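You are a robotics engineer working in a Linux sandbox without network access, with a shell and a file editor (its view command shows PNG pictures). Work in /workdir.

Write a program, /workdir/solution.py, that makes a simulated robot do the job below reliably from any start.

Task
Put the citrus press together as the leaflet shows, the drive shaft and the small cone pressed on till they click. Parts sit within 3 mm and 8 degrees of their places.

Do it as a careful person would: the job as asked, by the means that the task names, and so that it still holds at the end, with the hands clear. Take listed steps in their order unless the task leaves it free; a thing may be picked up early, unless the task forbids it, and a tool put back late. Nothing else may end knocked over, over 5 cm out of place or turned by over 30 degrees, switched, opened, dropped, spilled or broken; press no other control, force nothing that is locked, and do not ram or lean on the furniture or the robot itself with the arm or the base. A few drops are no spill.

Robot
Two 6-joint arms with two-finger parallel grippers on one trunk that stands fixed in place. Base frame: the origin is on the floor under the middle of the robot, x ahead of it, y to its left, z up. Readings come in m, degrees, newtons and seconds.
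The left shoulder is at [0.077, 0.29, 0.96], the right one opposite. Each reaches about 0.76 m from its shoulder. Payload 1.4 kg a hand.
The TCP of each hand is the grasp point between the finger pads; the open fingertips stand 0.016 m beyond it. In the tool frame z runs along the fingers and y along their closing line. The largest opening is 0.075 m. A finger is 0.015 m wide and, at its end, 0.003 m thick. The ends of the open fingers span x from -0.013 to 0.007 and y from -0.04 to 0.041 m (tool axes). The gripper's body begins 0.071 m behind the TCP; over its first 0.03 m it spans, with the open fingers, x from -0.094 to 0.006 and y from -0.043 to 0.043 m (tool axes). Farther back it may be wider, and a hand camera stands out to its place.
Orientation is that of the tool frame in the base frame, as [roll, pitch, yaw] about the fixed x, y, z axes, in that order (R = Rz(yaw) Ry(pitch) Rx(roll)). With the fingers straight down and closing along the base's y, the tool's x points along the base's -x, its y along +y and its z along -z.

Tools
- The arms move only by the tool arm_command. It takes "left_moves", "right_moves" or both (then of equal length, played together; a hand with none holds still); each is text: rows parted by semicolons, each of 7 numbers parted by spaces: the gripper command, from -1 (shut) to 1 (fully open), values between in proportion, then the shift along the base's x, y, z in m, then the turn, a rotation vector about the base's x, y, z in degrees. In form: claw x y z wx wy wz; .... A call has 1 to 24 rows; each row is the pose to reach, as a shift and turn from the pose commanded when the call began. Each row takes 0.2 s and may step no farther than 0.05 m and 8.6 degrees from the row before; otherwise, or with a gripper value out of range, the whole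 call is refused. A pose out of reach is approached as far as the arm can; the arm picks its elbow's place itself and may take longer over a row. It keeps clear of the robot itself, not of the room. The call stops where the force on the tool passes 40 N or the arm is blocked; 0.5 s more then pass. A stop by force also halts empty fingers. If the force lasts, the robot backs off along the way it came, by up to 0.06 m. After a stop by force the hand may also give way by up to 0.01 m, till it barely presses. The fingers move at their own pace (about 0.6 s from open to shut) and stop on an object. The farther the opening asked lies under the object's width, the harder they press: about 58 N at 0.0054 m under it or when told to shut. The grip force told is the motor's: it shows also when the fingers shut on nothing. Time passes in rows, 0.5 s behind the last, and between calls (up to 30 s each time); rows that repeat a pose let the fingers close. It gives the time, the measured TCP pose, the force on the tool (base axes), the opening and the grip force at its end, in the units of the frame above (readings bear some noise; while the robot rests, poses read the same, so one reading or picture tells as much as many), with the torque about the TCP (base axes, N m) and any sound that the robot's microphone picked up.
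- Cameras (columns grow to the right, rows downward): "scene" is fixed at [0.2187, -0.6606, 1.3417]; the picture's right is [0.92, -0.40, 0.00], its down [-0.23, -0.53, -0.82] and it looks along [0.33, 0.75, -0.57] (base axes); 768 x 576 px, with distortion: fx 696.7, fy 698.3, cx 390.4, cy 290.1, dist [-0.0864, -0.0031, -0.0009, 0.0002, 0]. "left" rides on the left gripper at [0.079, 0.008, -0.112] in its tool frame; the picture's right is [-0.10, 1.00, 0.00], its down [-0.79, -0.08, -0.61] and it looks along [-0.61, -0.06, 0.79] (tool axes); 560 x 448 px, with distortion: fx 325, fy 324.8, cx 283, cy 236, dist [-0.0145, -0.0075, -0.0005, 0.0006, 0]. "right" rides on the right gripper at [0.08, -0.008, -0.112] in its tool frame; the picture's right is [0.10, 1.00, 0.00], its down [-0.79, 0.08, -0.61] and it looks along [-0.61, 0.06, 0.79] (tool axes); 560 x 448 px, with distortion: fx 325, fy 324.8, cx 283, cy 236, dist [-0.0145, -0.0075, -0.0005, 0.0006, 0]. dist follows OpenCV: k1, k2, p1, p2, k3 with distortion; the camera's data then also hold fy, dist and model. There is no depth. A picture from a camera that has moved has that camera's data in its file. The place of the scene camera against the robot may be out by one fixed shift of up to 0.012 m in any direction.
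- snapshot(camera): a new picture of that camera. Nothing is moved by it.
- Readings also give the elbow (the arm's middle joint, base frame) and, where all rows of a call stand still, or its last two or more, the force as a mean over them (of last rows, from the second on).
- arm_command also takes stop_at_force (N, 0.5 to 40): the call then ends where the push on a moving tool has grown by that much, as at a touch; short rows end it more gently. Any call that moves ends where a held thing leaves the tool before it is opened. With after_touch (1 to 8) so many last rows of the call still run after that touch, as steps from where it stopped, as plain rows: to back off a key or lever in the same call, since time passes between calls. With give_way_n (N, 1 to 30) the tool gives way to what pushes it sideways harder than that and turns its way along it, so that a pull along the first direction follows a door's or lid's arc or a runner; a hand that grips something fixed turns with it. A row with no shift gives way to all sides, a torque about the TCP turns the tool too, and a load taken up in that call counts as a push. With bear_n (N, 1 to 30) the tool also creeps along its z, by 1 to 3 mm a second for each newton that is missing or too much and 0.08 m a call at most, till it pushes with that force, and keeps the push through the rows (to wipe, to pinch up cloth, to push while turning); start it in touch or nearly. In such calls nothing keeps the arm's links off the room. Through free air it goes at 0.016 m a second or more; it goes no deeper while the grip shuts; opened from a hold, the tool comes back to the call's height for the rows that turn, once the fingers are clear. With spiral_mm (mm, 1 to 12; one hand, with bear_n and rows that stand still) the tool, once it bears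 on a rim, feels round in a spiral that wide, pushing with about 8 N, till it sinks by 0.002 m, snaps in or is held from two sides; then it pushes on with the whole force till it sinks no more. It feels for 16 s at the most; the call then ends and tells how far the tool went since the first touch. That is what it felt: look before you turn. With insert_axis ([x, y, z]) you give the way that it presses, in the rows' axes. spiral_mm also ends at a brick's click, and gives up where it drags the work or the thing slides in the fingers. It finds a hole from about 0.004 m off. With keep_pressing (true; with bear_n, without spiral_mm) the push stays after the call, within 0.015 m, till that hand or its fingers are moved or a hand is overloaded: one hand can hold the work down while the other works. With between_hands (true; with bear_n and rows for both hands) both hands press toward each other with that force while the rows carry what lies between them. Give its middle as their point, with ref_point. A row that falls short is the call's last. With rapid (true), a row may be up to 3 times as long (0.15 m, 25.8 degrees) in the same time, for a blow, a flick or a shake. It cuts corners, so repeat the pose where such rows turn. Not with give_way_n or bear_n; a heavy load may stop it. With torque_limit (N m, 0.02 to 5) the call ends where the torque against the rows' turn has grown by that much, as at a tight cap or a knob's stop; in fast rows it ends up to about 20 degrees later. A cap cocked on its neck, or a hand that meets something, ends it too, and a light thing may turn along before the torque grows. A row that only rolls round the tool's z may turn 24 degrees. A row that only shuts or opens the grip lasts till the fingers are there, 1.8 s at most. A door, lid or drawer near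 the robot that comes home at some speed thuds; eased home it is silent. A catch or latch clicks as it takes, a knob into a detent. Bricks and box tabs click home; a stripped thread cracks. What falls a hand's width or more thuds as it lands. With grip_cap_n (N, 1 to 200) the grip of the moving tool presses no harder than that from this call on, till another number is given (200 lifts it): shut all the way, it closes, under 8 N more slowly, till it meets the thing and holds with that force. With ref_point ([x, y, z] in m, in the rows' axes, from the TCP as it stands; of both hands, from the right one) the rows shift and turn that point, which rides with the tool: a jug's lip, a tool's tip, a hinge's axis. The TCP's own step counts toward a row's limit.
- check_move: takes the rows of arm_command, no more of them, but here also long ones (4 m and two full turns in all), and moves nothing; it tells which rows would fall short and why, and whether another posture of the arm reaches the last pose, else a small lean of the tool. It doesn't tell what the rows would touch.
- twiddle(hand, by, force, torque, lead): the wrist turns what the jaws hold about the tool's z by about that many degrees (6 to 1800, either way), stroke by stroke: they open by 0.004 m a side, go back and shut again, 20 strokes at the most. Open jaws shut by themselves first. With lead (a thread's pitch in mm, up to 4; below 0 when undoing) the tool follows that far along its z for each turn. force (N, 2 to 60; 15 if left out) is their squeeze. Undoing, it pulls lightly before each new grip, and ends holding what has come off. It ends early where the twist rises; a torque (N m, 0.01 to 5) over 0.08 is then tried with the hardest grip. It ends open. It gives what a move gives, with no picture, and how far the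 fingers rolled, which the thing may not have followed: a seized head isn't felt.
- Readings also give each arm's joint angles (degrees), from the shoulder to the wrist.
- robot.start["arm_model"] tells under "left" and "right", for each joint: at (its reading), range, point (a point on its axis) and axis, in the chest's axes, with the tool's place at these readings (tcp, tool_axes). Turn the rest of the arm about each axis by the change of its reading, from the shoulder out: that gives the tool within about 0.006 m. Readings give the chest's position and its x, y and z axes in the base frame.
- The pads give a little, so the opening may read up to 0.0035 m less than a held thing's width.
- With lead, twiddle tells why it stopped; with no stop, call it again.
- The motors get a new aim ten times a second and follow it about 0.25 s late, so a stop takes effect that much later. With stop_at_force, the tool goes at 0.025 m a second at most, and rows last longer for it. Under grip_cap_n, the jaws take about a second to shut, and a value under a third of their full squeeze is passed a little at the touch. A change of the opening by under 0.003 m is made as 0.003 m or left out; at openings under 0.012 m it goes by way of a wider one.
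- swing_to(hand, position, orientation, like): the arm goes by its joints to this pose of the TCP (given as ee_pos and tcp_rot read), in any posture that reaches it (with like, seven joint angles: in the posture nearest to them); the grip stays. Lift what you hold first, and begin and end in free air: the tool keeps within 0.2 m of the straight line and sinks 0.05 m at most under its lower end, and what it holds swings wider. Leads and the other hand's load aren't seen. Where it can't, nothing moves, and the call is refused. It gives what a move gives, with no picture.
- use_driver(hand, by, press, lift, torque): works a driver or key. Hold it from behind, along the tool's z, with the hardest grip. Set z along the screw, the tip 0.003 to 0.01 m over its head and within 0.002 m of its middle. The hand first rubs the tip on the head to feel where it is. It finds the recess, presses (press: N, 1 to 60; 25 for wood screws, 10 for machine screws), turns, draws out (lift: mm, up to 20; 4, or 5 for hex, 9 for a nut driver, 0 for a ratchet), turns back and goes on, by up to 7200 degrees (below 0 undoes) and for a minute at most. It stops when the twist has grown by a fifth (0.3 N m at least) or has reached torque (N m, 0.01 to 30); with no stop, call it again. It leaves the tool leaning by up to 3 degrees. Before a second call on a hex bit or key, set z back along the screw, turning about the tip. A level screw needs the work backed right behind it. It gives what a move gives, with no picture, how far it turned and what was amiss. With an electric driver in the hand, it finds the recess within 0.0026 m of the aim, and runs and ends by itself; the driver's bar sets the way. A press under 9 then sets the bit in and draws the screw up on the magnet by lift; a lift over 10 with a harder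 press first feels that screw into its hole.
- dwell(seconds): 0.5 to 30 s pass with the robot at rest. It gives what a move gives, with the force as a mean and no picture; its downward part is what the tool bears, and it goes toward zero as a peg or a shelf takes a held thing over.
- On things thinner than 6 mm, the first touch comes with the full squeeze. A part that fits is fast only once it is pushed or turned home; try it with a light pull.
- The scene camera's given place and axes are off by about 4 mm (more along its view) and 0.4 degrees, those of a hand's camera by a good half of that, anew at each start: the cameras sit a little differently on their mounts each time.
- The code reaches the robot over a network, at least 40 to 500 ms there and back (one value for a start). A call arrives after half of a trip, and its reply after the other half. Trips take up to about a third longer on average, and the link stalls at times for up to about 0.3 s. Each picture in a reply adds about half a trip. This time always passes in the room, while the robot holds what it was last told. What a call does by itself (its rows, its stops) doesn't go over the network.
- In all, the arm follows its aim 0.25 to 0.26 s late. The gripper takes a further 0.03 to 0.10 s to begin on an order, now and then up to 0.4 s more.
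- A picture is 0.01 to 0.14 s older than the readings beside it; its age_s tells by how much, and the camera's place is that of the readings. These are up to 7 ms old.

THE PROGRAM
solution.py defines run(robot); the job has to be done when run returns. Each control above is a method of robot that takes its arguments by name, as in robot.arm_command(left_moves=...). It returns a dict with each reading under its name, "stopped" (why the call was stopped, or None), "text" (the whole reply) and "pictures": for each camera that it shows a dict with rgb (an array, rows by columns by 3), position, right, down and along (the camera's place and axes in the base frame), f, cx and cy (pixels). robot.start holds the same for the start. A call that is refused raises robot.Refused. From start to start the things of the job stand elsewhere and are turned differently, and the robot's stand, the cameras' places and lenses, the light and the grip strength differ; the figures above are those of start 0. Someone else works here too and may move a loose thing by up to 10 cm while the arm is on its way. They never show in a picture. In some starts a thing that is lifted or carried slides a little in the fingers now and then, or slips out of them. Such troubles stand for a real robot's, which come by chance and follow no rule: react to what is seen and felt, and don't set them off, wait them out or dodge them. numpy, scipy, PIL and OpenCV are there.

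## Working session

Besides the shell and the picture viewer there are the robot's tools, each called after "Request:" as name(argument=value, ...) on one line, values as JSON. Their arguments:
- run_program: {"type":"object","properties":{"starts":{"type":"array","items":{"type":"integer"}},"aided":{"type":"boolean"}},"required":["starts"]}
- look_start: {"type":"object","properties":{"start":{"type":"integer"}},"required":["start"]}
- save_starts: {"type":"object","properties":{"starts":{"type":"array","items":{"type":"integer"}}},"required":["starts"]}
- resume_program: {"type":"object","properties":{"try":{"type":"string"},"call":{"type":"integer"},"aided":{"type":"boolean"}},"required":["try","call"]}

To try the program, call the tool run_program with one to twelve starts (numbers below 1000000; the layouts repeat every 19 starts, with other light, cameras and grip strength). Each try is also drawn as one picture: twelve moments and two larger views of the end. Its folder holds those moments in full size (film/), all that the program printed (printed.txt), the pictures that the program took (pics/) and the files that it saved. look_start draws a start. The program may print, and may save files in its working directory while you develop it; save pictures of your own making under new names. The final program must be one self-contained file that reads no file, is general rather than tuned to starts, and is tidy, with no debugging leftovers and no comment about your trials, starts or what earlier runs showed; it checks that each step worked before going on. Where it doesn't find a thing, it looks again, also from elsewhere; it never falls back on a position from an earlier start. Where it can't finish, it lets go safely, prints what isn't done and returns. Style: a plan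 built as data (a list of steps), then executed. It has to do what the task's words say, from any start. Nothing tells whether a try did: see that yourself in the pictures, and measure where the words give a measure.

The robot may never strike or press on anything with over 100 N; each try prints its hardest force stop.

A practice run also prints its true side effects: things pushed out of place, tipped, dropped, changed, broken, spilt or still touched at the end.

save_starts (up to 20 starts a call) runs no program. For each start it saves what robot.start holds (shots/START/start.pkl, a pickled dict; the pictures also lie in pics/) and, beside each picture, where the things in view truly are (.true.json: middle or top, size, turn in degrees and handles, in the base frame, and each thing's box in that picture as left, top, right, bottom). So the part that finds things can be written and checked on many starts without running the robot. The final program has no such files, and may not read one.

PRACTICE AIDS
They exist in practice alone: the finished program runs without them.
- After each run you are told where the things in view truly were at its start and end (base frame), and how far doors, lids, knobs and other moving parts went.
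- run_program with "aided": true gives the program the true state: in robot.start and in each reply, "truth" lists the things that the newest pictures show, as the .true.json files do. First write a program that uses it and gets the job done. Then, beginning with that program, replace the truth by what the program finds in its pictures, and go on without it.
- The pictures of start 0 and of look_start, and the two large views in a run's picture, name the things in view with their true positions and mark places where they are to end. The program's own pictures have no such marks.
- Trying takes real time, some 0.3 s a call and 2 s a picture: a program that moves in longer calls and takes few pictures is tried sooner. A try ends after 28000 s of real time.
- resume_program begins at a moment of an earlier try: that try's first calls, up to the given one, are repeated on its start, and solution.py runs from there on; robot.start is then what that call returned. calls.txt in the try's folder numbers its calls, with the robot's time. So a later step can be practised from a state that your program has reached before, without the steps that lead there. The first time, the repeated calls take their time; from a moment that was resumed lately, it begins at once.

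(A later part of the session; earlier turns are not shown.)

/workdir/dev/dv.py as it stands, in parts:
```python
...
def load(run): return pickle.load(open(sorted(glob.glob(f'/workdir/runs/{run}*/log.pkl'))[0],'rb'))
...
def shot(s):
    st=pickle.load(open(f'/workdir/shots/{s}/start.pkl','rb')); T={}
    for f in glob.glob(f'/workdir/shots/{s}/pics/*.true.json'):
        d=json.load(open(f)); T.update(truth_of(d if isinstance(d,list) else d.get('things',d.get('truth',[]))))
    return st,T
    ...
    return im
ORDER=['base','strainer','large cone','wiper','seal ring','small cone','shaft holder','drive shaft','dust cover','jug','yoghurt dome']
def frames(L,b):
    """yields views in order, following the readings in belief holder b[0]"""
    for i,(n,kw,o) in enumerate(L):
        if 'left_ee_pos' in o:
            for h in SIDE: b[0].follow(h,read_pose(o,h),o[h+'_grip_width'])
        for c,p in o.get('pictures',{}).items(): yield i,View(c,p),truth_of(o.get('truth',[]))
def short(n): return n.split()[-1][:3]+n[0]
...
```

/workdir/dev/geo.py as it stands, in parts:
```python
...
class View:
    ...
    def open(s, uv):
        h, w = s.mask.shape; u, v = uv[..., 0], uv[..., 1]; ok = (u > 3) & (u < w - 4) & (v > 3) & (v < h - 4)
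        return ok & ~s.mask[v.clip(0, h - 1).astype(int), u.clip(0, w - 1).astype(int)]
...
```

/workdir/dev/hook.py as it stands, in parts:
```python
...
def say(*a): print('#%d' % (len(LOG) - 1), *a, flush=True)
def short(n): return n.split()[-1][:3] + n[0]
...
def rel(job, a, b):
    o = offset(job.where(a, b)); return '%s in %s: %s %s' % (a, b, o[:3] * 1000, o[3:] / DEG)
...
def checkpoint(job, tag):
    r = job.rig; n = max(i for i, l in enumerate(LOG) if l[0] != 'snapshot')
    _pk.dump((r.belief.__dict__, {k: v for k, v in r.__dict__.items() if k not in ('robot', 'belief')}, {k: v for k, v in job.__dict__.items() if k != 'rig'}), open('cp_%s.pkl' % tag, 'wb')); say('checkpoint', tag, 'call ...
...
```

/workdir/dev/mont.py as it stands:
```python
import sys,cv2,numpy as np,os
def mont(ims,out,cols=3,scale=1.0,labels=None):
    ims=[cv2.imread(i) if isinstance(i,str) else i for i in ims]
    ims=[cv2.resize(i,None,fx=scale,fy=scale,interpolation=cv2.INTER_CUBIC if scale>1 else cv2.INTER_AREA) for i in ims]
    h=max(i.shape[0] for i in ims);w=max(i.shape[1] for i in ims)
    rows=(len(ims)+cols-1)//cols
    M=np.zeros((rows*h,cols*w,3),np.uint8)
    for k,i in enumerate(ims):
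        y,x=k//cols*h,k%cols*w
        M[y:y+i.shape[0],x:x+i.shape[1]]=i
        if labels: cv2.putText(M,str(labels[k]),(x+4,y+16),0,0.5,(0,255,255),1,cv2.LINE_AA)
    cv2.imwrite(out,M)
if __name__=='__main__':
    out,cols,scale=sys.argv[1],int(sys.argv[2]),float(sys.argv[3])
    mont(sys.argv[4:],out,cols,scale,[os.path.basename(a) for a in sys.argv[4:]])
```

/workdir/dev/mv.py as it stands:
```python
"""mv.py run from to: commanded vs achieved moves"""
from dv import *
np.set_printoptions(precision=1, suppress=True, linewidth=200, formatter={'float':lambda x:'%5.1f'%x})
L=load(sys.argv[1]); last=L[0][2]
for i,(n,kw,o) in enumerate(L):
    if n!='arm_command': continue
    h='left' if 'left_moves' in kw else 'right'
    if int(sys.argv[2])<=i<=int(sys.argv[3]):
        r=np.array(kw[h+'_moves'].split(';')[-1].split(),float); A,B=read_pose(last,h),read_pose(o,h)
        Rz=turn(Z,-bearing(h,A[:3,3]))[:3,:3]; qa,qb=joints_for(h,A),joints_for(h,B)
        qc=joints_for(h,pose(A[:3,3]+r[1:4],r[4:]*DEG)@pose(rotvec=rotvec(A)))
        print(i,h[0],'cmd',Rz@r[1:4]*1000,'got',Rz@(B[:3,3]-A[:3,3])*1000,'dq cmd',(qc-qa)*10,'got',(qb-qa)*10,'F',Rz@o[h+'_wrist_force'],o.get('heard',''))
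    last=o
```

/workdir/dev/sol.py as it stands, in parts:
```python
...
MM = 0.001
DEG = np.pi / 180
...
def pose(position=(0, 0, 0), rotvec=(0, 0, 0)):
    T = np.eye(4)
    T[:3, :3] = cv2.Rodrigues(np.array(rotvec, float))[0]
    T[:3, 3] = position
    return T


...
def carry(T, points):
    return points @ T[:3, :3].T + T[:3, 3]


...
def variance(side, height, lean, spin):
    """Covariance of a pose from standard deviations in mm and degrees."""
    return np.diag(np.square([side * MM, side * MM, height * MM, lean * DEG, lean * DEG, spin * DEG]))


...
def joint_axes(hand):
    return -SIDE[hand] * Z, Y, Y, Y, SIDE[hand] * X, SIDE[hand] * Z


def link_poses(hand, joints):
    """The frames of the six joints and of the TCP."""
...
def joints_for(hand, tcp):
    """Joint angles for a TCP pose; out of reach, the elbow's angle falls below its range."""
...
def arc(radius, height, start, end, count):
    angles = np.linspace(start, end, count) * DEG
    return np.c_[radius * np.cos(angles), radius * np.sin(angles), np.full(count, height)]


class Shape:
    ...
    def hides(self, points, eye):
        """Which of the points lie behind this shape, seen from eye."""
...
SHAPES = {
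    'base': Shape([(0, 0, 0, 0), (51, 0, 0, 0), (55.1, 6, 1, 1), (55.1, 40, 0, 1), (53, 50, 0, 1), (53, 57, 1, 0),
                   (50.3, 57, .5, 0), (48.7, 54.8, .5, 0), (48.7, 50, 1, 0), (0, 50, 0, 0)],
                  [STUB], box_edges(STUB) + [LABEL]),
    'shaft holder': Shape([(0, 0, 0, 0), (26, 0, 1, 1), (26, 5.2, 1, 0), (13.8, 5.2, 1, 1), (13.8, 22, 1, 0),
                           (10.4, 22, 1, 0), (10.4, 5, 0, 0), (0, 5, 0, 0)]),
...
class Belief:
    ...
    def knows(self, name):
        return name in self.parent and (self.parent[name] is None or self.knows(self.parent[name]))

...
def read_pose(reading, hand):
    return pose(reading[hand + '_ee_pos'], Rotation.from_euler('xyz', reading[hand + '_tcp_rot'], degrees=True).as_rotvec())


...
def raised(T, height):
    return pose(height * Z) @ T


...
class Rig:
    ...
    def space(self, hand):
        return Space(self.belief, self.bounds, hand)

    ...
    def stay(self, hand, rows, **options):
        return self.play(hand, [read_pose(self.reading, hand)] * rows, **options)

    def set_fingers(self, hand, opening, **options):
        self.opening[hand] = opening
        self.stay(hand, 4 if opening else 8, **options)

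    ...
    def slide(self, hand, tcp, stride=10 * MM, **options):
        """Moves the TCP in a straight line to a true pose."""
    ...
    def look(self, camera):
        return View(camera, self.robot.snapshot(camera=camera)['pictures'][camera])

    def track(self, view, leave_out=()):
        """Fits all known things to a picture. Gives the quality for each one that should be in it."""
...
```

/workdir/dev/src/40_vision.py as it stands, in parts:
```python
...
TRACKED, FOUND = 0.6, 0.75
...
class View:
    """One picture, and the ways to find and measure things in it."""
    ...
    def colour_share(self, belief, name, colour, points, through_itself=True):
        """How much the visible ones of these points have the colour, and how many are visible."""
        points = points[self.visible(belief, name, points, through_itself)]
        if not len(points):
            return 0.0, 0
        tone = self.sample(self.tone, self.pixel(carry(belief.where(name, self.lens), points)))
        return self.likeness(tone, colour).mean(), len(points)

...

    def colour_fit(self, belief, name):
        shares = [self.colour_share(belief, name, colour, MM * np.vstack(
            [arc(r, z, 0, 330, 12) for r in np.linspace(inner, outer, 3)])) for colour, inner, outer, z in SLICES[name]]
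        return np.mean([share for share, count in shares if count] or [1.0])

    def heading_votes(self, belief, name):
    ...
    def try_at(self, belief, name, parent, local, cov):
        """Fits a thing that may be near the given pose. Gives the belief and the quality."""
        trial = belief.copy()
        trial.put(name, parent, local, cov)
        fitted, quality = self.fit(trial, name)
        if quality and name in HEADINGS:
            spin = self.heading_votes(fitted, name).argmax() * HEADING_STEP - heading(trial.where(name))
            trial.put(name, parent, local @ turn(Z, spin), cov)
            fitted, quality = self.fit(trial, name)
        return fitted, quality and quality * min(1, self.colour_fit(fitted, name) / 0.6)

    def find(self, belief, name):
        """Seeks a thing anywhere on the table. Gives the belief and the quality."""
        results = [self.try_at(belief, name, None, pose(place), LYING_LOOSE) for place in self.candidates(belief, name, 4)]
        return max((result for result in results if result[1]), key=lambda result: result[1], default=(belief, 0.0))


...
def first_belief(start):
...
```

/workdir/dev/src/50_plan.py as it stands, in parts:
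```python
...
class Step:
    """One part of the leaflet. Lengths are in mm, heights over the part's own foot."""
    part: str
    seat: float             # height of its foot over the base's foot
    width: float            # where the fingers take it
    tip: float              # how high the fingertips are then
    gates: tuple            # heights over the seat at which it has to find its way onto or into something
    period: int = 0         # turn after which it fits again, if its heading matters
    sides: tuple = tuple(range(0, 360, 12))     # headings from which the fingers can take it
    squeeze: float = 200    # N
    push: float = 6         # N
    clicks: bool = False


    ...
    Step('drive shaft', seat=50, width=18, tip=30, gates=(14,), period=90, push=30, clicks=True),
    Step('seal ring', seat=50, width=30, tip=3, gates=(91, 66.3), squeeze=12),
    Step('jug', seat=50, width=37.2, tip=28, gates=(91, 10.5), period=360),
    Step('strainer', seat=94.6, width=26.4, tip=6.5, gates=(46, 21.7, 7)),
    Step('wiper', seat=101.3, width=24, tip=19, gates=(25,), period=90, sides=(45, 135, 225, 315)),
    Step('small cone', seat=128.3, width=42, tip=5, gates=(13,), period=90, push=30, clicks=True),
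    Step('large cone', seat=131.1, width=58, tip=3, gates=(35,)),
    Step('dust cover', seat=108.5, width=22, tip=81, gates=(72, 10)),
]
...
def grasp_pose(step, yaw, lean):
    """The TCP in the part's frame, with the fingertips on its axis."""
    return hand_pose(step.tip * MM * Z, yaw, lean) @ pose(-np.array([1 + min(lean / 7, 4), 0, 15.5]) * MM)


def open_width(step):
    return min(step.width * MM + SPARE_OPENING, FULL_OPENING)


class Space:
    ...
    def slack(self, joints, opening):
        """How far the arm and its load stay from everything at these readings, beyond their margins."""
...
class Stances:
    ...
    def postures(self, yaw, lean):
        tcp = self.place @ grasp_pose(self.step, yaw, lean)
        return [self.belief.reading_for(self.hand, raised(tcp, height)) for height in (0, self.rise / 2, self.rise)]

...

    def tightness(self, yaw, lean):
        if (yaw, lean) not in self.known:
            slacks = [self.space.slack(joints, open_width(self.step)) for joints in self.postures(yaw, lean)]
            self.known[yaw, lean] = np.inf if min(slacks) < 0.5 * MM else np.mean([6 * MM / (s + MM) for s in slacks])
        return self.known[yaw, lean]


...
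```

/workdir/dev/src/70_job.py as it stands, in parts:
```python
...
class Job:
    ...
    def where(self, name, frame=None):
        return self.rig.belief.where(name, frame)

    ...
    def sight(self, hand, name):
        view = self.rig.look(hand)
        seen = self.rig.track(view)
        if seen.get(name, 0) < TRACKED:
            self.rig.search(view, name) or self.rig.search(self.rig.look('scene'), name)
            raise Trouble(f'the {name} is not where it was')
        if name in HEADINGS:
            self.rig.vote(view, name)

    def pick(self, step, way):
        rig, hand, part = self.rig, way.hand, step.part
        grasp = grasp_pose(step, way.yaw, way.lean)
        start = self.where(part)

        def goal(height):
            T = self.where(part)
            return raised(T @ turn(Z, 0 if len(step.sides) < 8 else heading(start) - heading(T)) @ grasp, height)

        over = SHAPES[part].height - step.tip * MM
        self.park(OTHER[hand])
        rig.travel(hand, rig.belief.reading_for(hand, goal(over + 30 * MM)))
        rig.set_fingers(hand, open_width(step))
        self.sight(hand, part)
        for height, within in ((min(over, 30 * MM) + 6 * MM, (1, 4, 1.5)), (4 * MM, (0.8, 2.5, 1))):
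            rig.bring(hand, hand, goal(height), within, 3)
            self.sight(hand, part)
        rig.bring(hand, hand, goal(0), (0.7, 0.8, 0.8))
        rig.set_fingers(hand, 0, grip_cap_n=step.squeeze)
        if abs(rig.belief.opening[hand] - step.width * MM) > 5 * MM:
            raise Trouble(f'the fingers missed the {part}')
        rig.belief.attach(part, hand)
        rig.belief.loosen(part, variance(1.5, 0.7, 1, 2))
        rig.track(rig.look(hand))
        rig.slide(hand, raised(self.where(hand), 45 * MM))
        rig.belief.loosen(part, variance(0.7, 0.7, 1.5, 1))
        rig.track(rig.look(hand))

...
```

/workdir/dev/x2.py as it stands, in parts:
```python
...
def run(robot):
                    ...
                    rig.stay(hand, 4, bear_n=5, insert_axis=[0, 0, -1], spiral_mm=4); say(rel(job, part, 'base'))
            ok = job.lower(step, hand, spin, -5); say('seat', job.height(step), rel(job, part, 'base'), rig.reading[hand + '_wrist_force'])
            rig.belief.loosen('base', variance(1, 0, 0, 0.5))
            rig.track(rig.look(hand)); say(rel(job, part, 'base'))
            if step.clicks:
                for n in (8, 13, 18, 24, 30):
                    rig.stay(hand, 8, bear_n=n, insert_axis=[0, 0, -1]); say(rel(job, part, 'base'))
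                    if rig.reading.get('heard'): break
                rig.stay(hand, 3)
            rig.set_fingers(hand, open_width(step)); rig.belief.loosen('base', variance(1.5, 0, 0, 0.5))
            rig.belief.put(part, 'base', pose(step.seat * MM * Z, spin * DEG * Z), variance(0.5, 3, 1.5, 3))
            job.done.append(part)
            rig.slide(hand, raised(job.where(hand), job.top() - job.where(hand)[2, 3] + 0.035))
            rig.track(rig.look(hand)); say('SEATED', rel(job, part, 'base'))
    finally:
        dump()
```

```bash
cd /workdir && cat > tmp/kp.py <<'E'
import sys; sys.path.insert(0,'dev')
from dv import *
np.set_printoptions(precision=2, suppress=True, linewidth=200)
def jac(h,q):
    links=link_poses(h,q); axes=np.array([T[:3,:3]@a for T,a in zip(links,joint_axes(h))]); p=links[-1][:3,3]
    return np.c_[np.cross(axes,p-np.array([T[:3,3] for T in links[:6]])),axes].T
for run,ids in (('007',[(55,15),(59,44),(60,44)]),('008',[(33,22),(35,11)])):
    L=load(run)
    for i,d in ids:
        o=L[i][2]; h='right'; q=joints_for(h,read_pose(o,h)); J=jac(h,q)
        w=np.r_[o.get(h+'_mean force',o[h+'_wrist_force']),o[h+'_ft_torque']]; tau=J.T@w
        dq=(joints_for(h,raised(read_pose(o,h),-d*MM))-q)*DEG
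        print(run,i,'w',w,'tau',tau,'dq',dq/DEG,'kp',-tau/dq)
E
python tmp/kp.py; python dev/mv.py 006 40 80 | cut -c1-200 | tail -22
```

```text
007 55 w [-2.1  -2.    6.4  -0.05  0.11 -0.02] tau [-0.16 -2.38 -0.78  0.43  0.07 -0.04] dq [ 0.    1.36  1.45 -2.81  0.    0.  ] kp [   inf 100.23  30.58   8.82   -inf    inf]
007 59 w [-3.16 -1.72 16.73 -0.29  0.44 -0.06] tau [ 0.21 -6.47 -3.13  0.39  0.   -0.03] dq [ 0.    4.45  3.58 -8.03  0.    0.  ] kp [ -inf 83.18 50.13  2.79  -inf   inf]
007 60 w [-3.49 -1.86 17.07 -0.29  0.38 -0.05] tau [ 0.26 -6.62 -3.16  0.41  0.02 -0.04] dq [ 0.    4.45  3.58 -8.03  0.    0.  ] kp [ -inf 85.22 50.6   2.9   -inf   inf]
008 33 w [-2.34 -2.07  8.26 -0.09  0.07  0.  ] tau [ 0.01 -2.34 -0.5   0.33  0.05 -0.01] dq [ 0.    3.79  0.54 -4.33  0.    0.  ] kp [ -inf 35.45 52.3   4.35  -inf   inf]
008 35 w [-1.4  -1.2   5.4  -0.05  0.05 -0.01] tau [ 0.01 -1.58 -0.41  0.17  0.02  0.  ] dq [ 0.    1.86  0.33 -2.19  0.    0.  ] kp [ -inf 48.51 71.93  4.32  -inf  -inf]
40 r cmd [  0.4   0.9   0.9] got [  0.6   1.4   0.1] dq cmd [  0.8  -1.1  -0.2  -0.2  -0.8   0.4] got [  1.7  -0.4   1.0  -2.7   0.3   0.2] F [  3.0  -0.1   0.7] 
42 r cmd [  0.1  -0.0  -2.9] got [ -0.3   0.1  -2.6] dq cmd [ -0.4   2.2   3.2  -5.5  -0.8   1.0] got [ -0.1   0.1   6.3  -7.8  -0.5  -0.3] F [  0.2  -0.8   0.0] 
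43 r cmd [  0.5  -0.1  -3.3] got [  0.3   0.3  -2.0] dq cmd [ -0.4   4.4   0.4  -3.5  -0.3   1.3] got [ -0.4   3.3  -1.0  -0.4  -0.9   4.6] F [  2.2   0.0   0.0] 
44 r cmd [  0.2  -0.6  -4.3] got [  0.1  -1.3  -2.8] dq cmd [ -0.3   3.5   4.7  -8.8   0.6  -3.2] got [ -0.6   1.5   4.7  -7.7   1.9  -4.4] F [ -0.8  -0.6   1.0] 
45 r cmd [  0.2   0.3  -4.5] got [  0.8  -1.0  -7.1] dq cmd [ -0.1   4.4   3.3  -6.9  -1.2   1.2] got [ -1.3  10.1  -0.0  -6.6  -0.0  -0.5] F [ -5.2  -0.1  -0.3] 
46 r cmd [ -0.6   0.6  -0.3] got [ -0.1   1.3  -1.4] dq cmd [  0.2  -3.1   6.5  -5.9  -1.2   1.7] got [  1.8  -0.6   4.9  -6.2   0.7   1.2] F [  1.6  -0.1  -0.5] 
47 r cmd [ -0.5   0.3  -0.9] got [ -0.1   0.2  -0.6] dq cmd [ -0.3  -0.9   3.8  -3.5  -1.9   0.5] got [  0.1  -0.8   3.1  -3.6  -0.4  -0.2] F [  1.7   0.8  -0.7] 
49 r cmd [  0.0   0.0   0.0] got [ -0.0  -0.1  -1.4] dq cmd [  0.0   0.0   0.0   0.0   0.0   0.0] got [ -0.5  -0.3   4.3  -5.7  -1.2   0.1] F [  2.3   0.3   7.0] 
52 r cmd [  0.0   0.0   0.0] got [  0.0  -0.1  -2.4] dq cmd [  0.0   0.0   0.0   0.0   0.0   0.0] got [  0.2  -2.7  12.0 -15.9   0.6  -2.1] F [ -3.7   1.0  13.0] snap
55 r cmd [  0.0   0.0   0.0] got [  0.3  -0.5  -2.4] dq cmd [  0.0  -0.0   0.0  -0.0   0.0   0.0] got [  0.4  -1.3   9.7 -14.1   2.4  -1.8] F [ -9.3   1.0  26.5] 
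58 r cmd [  0.0   0.0   0.0] got [ -1.3  -0.2   3.1] dq cmd [  0.0   0.0   0.0   0.0   0.0   0.0] got [  0.3  -4.8   0.2   5.2   1.1  -1.4] F [ -0.1   0.0   0.2] 
59 r cmd [ -0.9  -0.0  80.1] got [ -2.7   1.9  12.4] dq cmd [ -0.0 -51.0 -109.2 160.1  -0.0  -0.0] got [ -0.4  -3.2 -29.8  50.5  -6.3   7.7] F [ -0.9   0.0  -1.3] /workdir/tmp/kp.py:13: RuntimeWarning: divide by zero encountered in divide
  print(run,i,'w',w,'tau',tau,'dq',dq/DEG,'kp',-tau/dq)
```

```bash
cd /workdir && python - <<'E'
import re
def sub(f,a,b):
    s=open(f).read(); assert a in s,(f,a); open(f,'w').write(s.replace(a,b))
f='dev/src/40_vision.py'
sub(f,'''        return np.mean([share for share, count in shares if count] or [1.0])
''','''        own = np.mean([share for share, count in shares if count] or [1.0])
        around = arc(SHAPES[name].radius / MM + 7, 0, 0, 350, 36) * MM
        wood, count = self.colour_share(belief, name, 'wood', around, through_itself=False)
        return min(1, own / 0.6) * (1 if belief.parent[name] or count < 6 else min(1, wood / 0.35))
''')
sub(f,'''    def colour_fit(self, belief, name):
''','''    def colour_fit(self, belief, name):
        """How far a thing has its own colours, with the table's round it, from 0 to 1."""
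''')
sub(f,"quality and quality * min(1, self.colour_fit(fitted, name) / 0.6)","quality and quality * self.colour_fit(fitted, name)")
f='dev/src/50_plan.py'
sub(f,"    squeeze: float = 200    # N\n","    shut: float = 0         # the opening that grips it, where a full squeeze would squash it\n")
sub(f,"tip=3, gates=(91, 66.3), squeeze=12","tip=4.5, gates=(91, 66.3), shut=26")
sub(f,"width=58, tip=3,","width=58, tip=4.5,")
sub(f,"width=26.4, tip=6.5","width=26.4, tip=8")
sub(f,"width=42, tip=5,","width=42, tip=6,")
sub(f,"width=22, tip=81,","width=22, tip=82.5,")
sub(f,'''    def tightness(self, yaw, lean):
        if (yaw, lean) not in self.known:
            slacks = [self.space.slack(joints, open_width(self.step)) for joints in self.postures(yaw, lean)]
            self.known[yaw, lean] = np.inf if min(slacks) < 0.5 * MM else np.mean([6 * MM / (s + MM) for s in slacks])
''','''    def hidden(self, yaw, lean):
        """The share of the part that other things hide from the hand's camera."""
        shape = SHAPES[self.step.part]
        points = carry(self.place, arc(0.7 * shape.radius, 0.7 * shape.height, 0, 315, 8))
        eye = (self.place @ grasp_pose(self.step, yaw, lean) @ self.belief.local[self.hand + ' lens'])[:3, 3]
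        return np.any([other.hides(carry(into, points), carry(into, eye))
                       for other, into, _ in self.space.obstacles if other is not shape], axis=0).mean()

    def tightness(self, yaw, lean):
        if (yaw, lean) not in self.known:
            slacks = np.array([self.space.slack(joints, open_width(self.step)) for joints in self.postures(yaw, lean)])
            free = slacks.min() > 0.5 * MM
            self.known[yaw, lean] = np.mean(6 * MM / (slacks + MM)) + self.hidden(yaw, lean) if free else np.inf
''')
f='dev/src/70_job.py'
sub(f,"rig.set_fingers(hand, 0, grip_cap_n=step.squeeze)","rig.set_fingers(hand, step.shut * MM)")
sub(f,"if seen.get(name, 0) < TRACKED:\n            self.rig.search","if seen.get(name, TRACKED) < TRACKED:\n            self.rig.search")
f='dev/x2.py'
sub(f,"                rig.stay(hand, 3)\n","                rig.stay(hand, 10, bear_n=1, insert_axis=[0, 0, -1]); say(rel(job, part, 'base'))\n            rig.slide(hand, raised(job.where(hand), 7 * MM)); say(rel(job, part, 'base'), rig.reading[hand + '_wrist_force'])\n")
sub(f,"            rig.track(rig.look(hand)); say('SEATED', rel(job, part, 'base'))\n","            rig.track(rig.look(hand)); say('SEATED', rel(job, part, 'base')); checkpoint(job, part.split()[-1] + part[0])\n")
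E
dev/build.sh dev/hook.py dev/x2.py
cat > tmp/t1.py <<'E'
import sys; sys.path.insert(0,'dev')
from dv import *
for s in map(int,sys.argv[1:]):
    st,T=shot(s); b=first_belief(st); t0=time.time()
    for cam in ('scene','left','right'):
        v=View(cam,st['pictures'][cam]); out=[]
        for n in ORDER:
            if b.knows(n): continue
            if n=='drive shaft':
                if not b.knows('shaft holder'): continue
                f,q=v.try_at(b,n,'shaft holder',pose(5*MM*Z),variance(.7,.3,.7,8))
            else: f,q=v.find(b,n)
            if q:
                e=np.hypot(*(f.where(n)[:2,3]-T[n]['centre'][:2]))*1000 if n in T else -1
                if q>0.55 and (e>20 or e<0): out.append('FALSE? %s %.2f(%d)'%(short(n),q,e))
                elif e<20 and q<=FOUND: out.append('weak %s %.2f'%(short(n),q))
                if q>FOUND: b=f
        print(s,cam,' '.join(out),'| missing',[short(n) for n in ORDER if not b.knows(n)],flush=True)
E
(python tmp/t1.py 0 1 2 3 4 5 6 7 8 9 > tmp/o1 &  python tmp/t1.py 10 11 12 13 14 15 16 17 18 > tmp/o2; wait); cat tmp/o1 tmp/o2 | grep -v "  | missing \[\]"
```

```text
1 scene  | missing ['covd']
1 left FALSE? covd 0.73(27) | missing ['covd']
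2 scene weak domy 0.58 | missing ['covd', 'domy']
3 scene FALSE? covd 0.75(314) | missing ['covd']
3 left  | missing ['covd']
4 scene  | missing ['conl', 'cons', 'hols', 'shad', 'jugj']
5 scene weak wipw 0.31 FALSE? domy 0.75(-1) | missing ['wipw', 'cons', 'hols', 'shad', 'jugj', 'domy']
5 left FALSE? wipw 0.93(52) FALSE? cons 1.15(36) FALSE? jugj 0.95(55) FALSE? domy 0.65(-1) | missing ['hols', 'shad', 'domy']
5 right weak hols 0.69 weak domy 0.21 | missing ['hols', 'shad', 'domy']
6 scene weak domy 0.47 | missing ['strs', 'conl', 'rins', 'covd', 'domy']
6 left  | missing ['conl', 'covd']
7 scene weak wipw 0.49 weak domy 0.29 | missing ['wipw', 'shad', 'jugj', 'domy']
7 left weak shad 0.63 | missing ['shad']
7 right weak shad 0.02 | missing ['shad']
8 scene FALSE? basb 0.67(26) FALSE? covd 0.61(151) weak domy 0.66 | missing ['basb', 'covd', 'domy']
9 scene  | missing ['conl', 'covd']
10 scene weak rins 0.63 weak hols 0.65 | missing ['wipw', 'rins', 'hols', 'shad', 'jugj', 'domy']
10 left weak wipw 0.47 | missing ['wipw', 'domy']
10 right FALSE? wipw 0.86(22) | missing ['domy']
11 scene  | missing ['conl', 'cons']
12 scene weak domy 0.73 | missing ['hols', 'shad', 'domy']
12 left FALSE? domy 1.00(221) | missing []
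13 scene FALSE? domy 1.43(214) | missing ['jugj']
14 scene weak rins 0.51 | missing ['rins', 'domy']
15 scene weak wipw 0.74 FALSE? jugj 0.61(268) | missing ['wipw', 'jugj', 'domy']
15 left weak wipw 0.44 FALSE? domy 0.72(325) | missing ['wipw', 'domy']
15 right  | missing ['domy']
16 scene  | missing ['rins']
17 scene weak domy 0.71 | missing ['covd', 'domy']
18 scene FALSE? strs 0.64(22) | missing ['basb', 'strs', 'conl', 'covd']
18 left FALSE? basb 0.62(508) | missing ['basb', 'conl']
18 right  | missing ['conl']
```

Request:
run_program(starts=[2])

```text
start 2: the program ran to its end; ended at 708 s after 501 calls; force stops 0; side effects: none; picture: runs/009_start2/film.png
truly, at the start (base frame, m): citrus press base middle [0.462, -0.083, 0.772], turned -88.0 degrees; seal ring middle [0.35, -0.049, 0.745], turned 114.0 degrees; juice jug middle [0.529, 0.08, 0.766], turned 50.0 degrees; pulp strainer middle [0.527, -0.222, 0.752], turned -91.0 degrees; pulp wiper middle [0.378, 0.079, 0.753], turned -105.0 degrees; large cone middle [0.283, -0.127, 0.765], turned 172.0 degrees; dust cover middle [0.391, -0.218, 0.787], turned -83.0 degrees; drive shaft middle [0.272, 0.107, 0.79], turned -114.0 degrees; small cone middle [0.259, -0.007, 0.759], turned 131.0 degrees; shaft holder middle [0.272, 0.107, 0.751], turned -114.0 degrees; clear dome middle [0.485, 0.255, 0.782], turned -90.0 degrees; green jar lid middle [0.315, 0.33, 0.746], turned -90.0 degrees; leaflet middle [0.669, -0.065, 0.885], turned -90.0 degrees; red jar lid middle [0.315, 0.42, 0.746], turned -90.0 degrees
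truly, at the end (base frame, m): citrus press base middle [0.463, -0.082, 0.772], turned -88.0 degrees; seal ring middle [0.463, -0.082, 0.795], turned 102.0 degrees; juice jug middle [0.464, -0.089, 0.816], turned -88.0 degrees; pulp strainer middle [0.463, -0.082, 0.847], turned -96.0 degrees; pulp wiper middle [0.462, -0.083, 0.855], turned -88.0 degrees; large cone middle [0.48, -0.064, 0.896], turned 152.0 degrees; dust cover middle [0.464, -0.081, 0.899], turned -65.0 degrees; drive shaft middle [0.463, -0.082, 0.836], turned -178.0 degrees; small cone middle [0.475, -0.069, 0.891], turned 136.0 degrees; leaflet middle [0.669, -0.065, 0.885], turned -90.0 degrees; yoghurt maker middle [0.48, 0.475, 0.766], turned -90.0 degrees; blue yoghurt jar middle [0.46, 0.635, 0.773], turned -90.0 degrees; shaft holder middle [0.27, 0.104, 0.751], turned -113.0 degrees; clear dome middle [0.485, 0.255, 0.782], turned -90.0 degrees; green yoghurt jar middle [0.545, 0.635, 0.773], turned -90.0 degrees; leaflet middle [0.669, 0.475, 0.885], turned -90.0 degrees
8(0.4) jugj 0.67(0.4) wipw 0.53(0.3) shad 0.53(0.4) domy 0.77(0.1) basb 0.68(0.4)
#453  v95 right strs 0.87(0.5) wipw 0.63(0.5) conl 0.64(1.8) jugj 0.68(0.5) rins 0.26(0.5) cons 0.27(0.5) domy 0.73(1.2) basb 0.72(0.5) covd 1.00(0.1)
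#453 dust cover in right: [33.52 -0.16 91.62] [  16.49 -157.51   -3.38]
#456  v96 right covd 0.94(0.1) strs 0.56(3.0) conl 0.26(2.9) domy 0.95(3.0)
#456 dust cover in right: [33.59 -0.07 91.66] [  16.5  -157.45   -3.3 ] dust cover in base: [  1.68  -0.67 194.44] [  0.1   -0.02 107.2 ]
#459  v97 right covd 0.93(0.0) strs 0.52(0.9) conl 0.30(0.8) domy 0.92(0.8)
#459 gate 72 dust cover in base: [ -0.5   -0.23 185.03] [ -0.08   0.01 108.23]
#462 True dust cover in base: [ -0.67  -0.54 174.5 ] [ -0.13  -0.1  108.19] [-3.7, -2.9, -3.9]
#470  v98 right conl 0.39(1.2) wipw 0.49(1.2) domy 0.88(1.3) jugj 0.00(1.3) strs 0.39(1.2) covd 0.96(0.0)
#475  v99 right strs 0.42(0.8) covd 0.89(0.0) conl 0.34(0.8) wipw 0.47(0.8) domy 0.87(1.3)
#480  v100 right strs 0.46(0.6) covd 0.94(0.0) conl 0.32(0.6) wipw 0.54(0.6) domy 0.87(1.2) jugj 0.00(0.6)
#485  v101 right strs 0.37(0.9) covd 0.94(0.0) conl 0.18(1.0) wipw 0.38(0.9) domy 0.91(1.7) basb 0.91(1.0) jugj 1.09(0.9)
#485 gate 10 dust cover in base: [  0.09  -0.44 121.75] [ -0.48  -0.02 108.47]
#490 False dust cover in base: [ -3.06   4.57 116.54] [  0.5    0.23 107.9 ] [-2.7, -0.9, 0.7]
#491  v102 right strs 0.42(0.6) covd 0.97(0.0) conl 0.13(0.6) wipw 0.39(0.6) domy 0.87(2.0)
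#491 dust cover in base: [ -3.14   4.93 117.03] [  0.69   0.2  107.74]
#492 arm_command right {'bear_n': 5, 'insert_axis': [0, 0, -1], 'spiral_mm': 4} F [0.0, -0.4, 0.2] w 0.0206 56.7 ['the right tool went since the first touch: [-0.0007, -0.0002, -0.0052]', 'stopped in row 4 (right hand): it sank and bears again, or is held from two sides; the commanded pose is now the measured one']
#492 dust cover in base: [ -3.22   2.02 112.35] [ -0.34   1.02 107.97]
#496 seat 1.8809835644137252 dust cover in base: [ -3.48   3.87 110.38] [  0.53  -0.19 108.04] [-2.4, -1.3, 4.4]
#497  v103 right conl 0.16(0.5) wipw 0.58(0.5) domy 0.85(1.4) jugj 0.00(0.6) strs 0.47(0.5) covd 0.80(0.0)
#497 dust cover in base: [ -3.5    4.03 110.89] [  0.67  -0.17 108.03]
#498 dust cover in base: [ -2.96   4.12 111.7 ] [  0.36  -0.03 108.07] [1.7, 0.3, 2.5]
#501  v104 right strs 0.38(2.9) covd 1.05(4.3) conl 0.21(2.9) domy 0.90(0.6) wipw 0.31(2.9)
#501 SEATED dust cover in base: [ -0.13   0.08 111.03] [ -0.33   0.5  108.02]
#501 checkpoint coverd call 500
```

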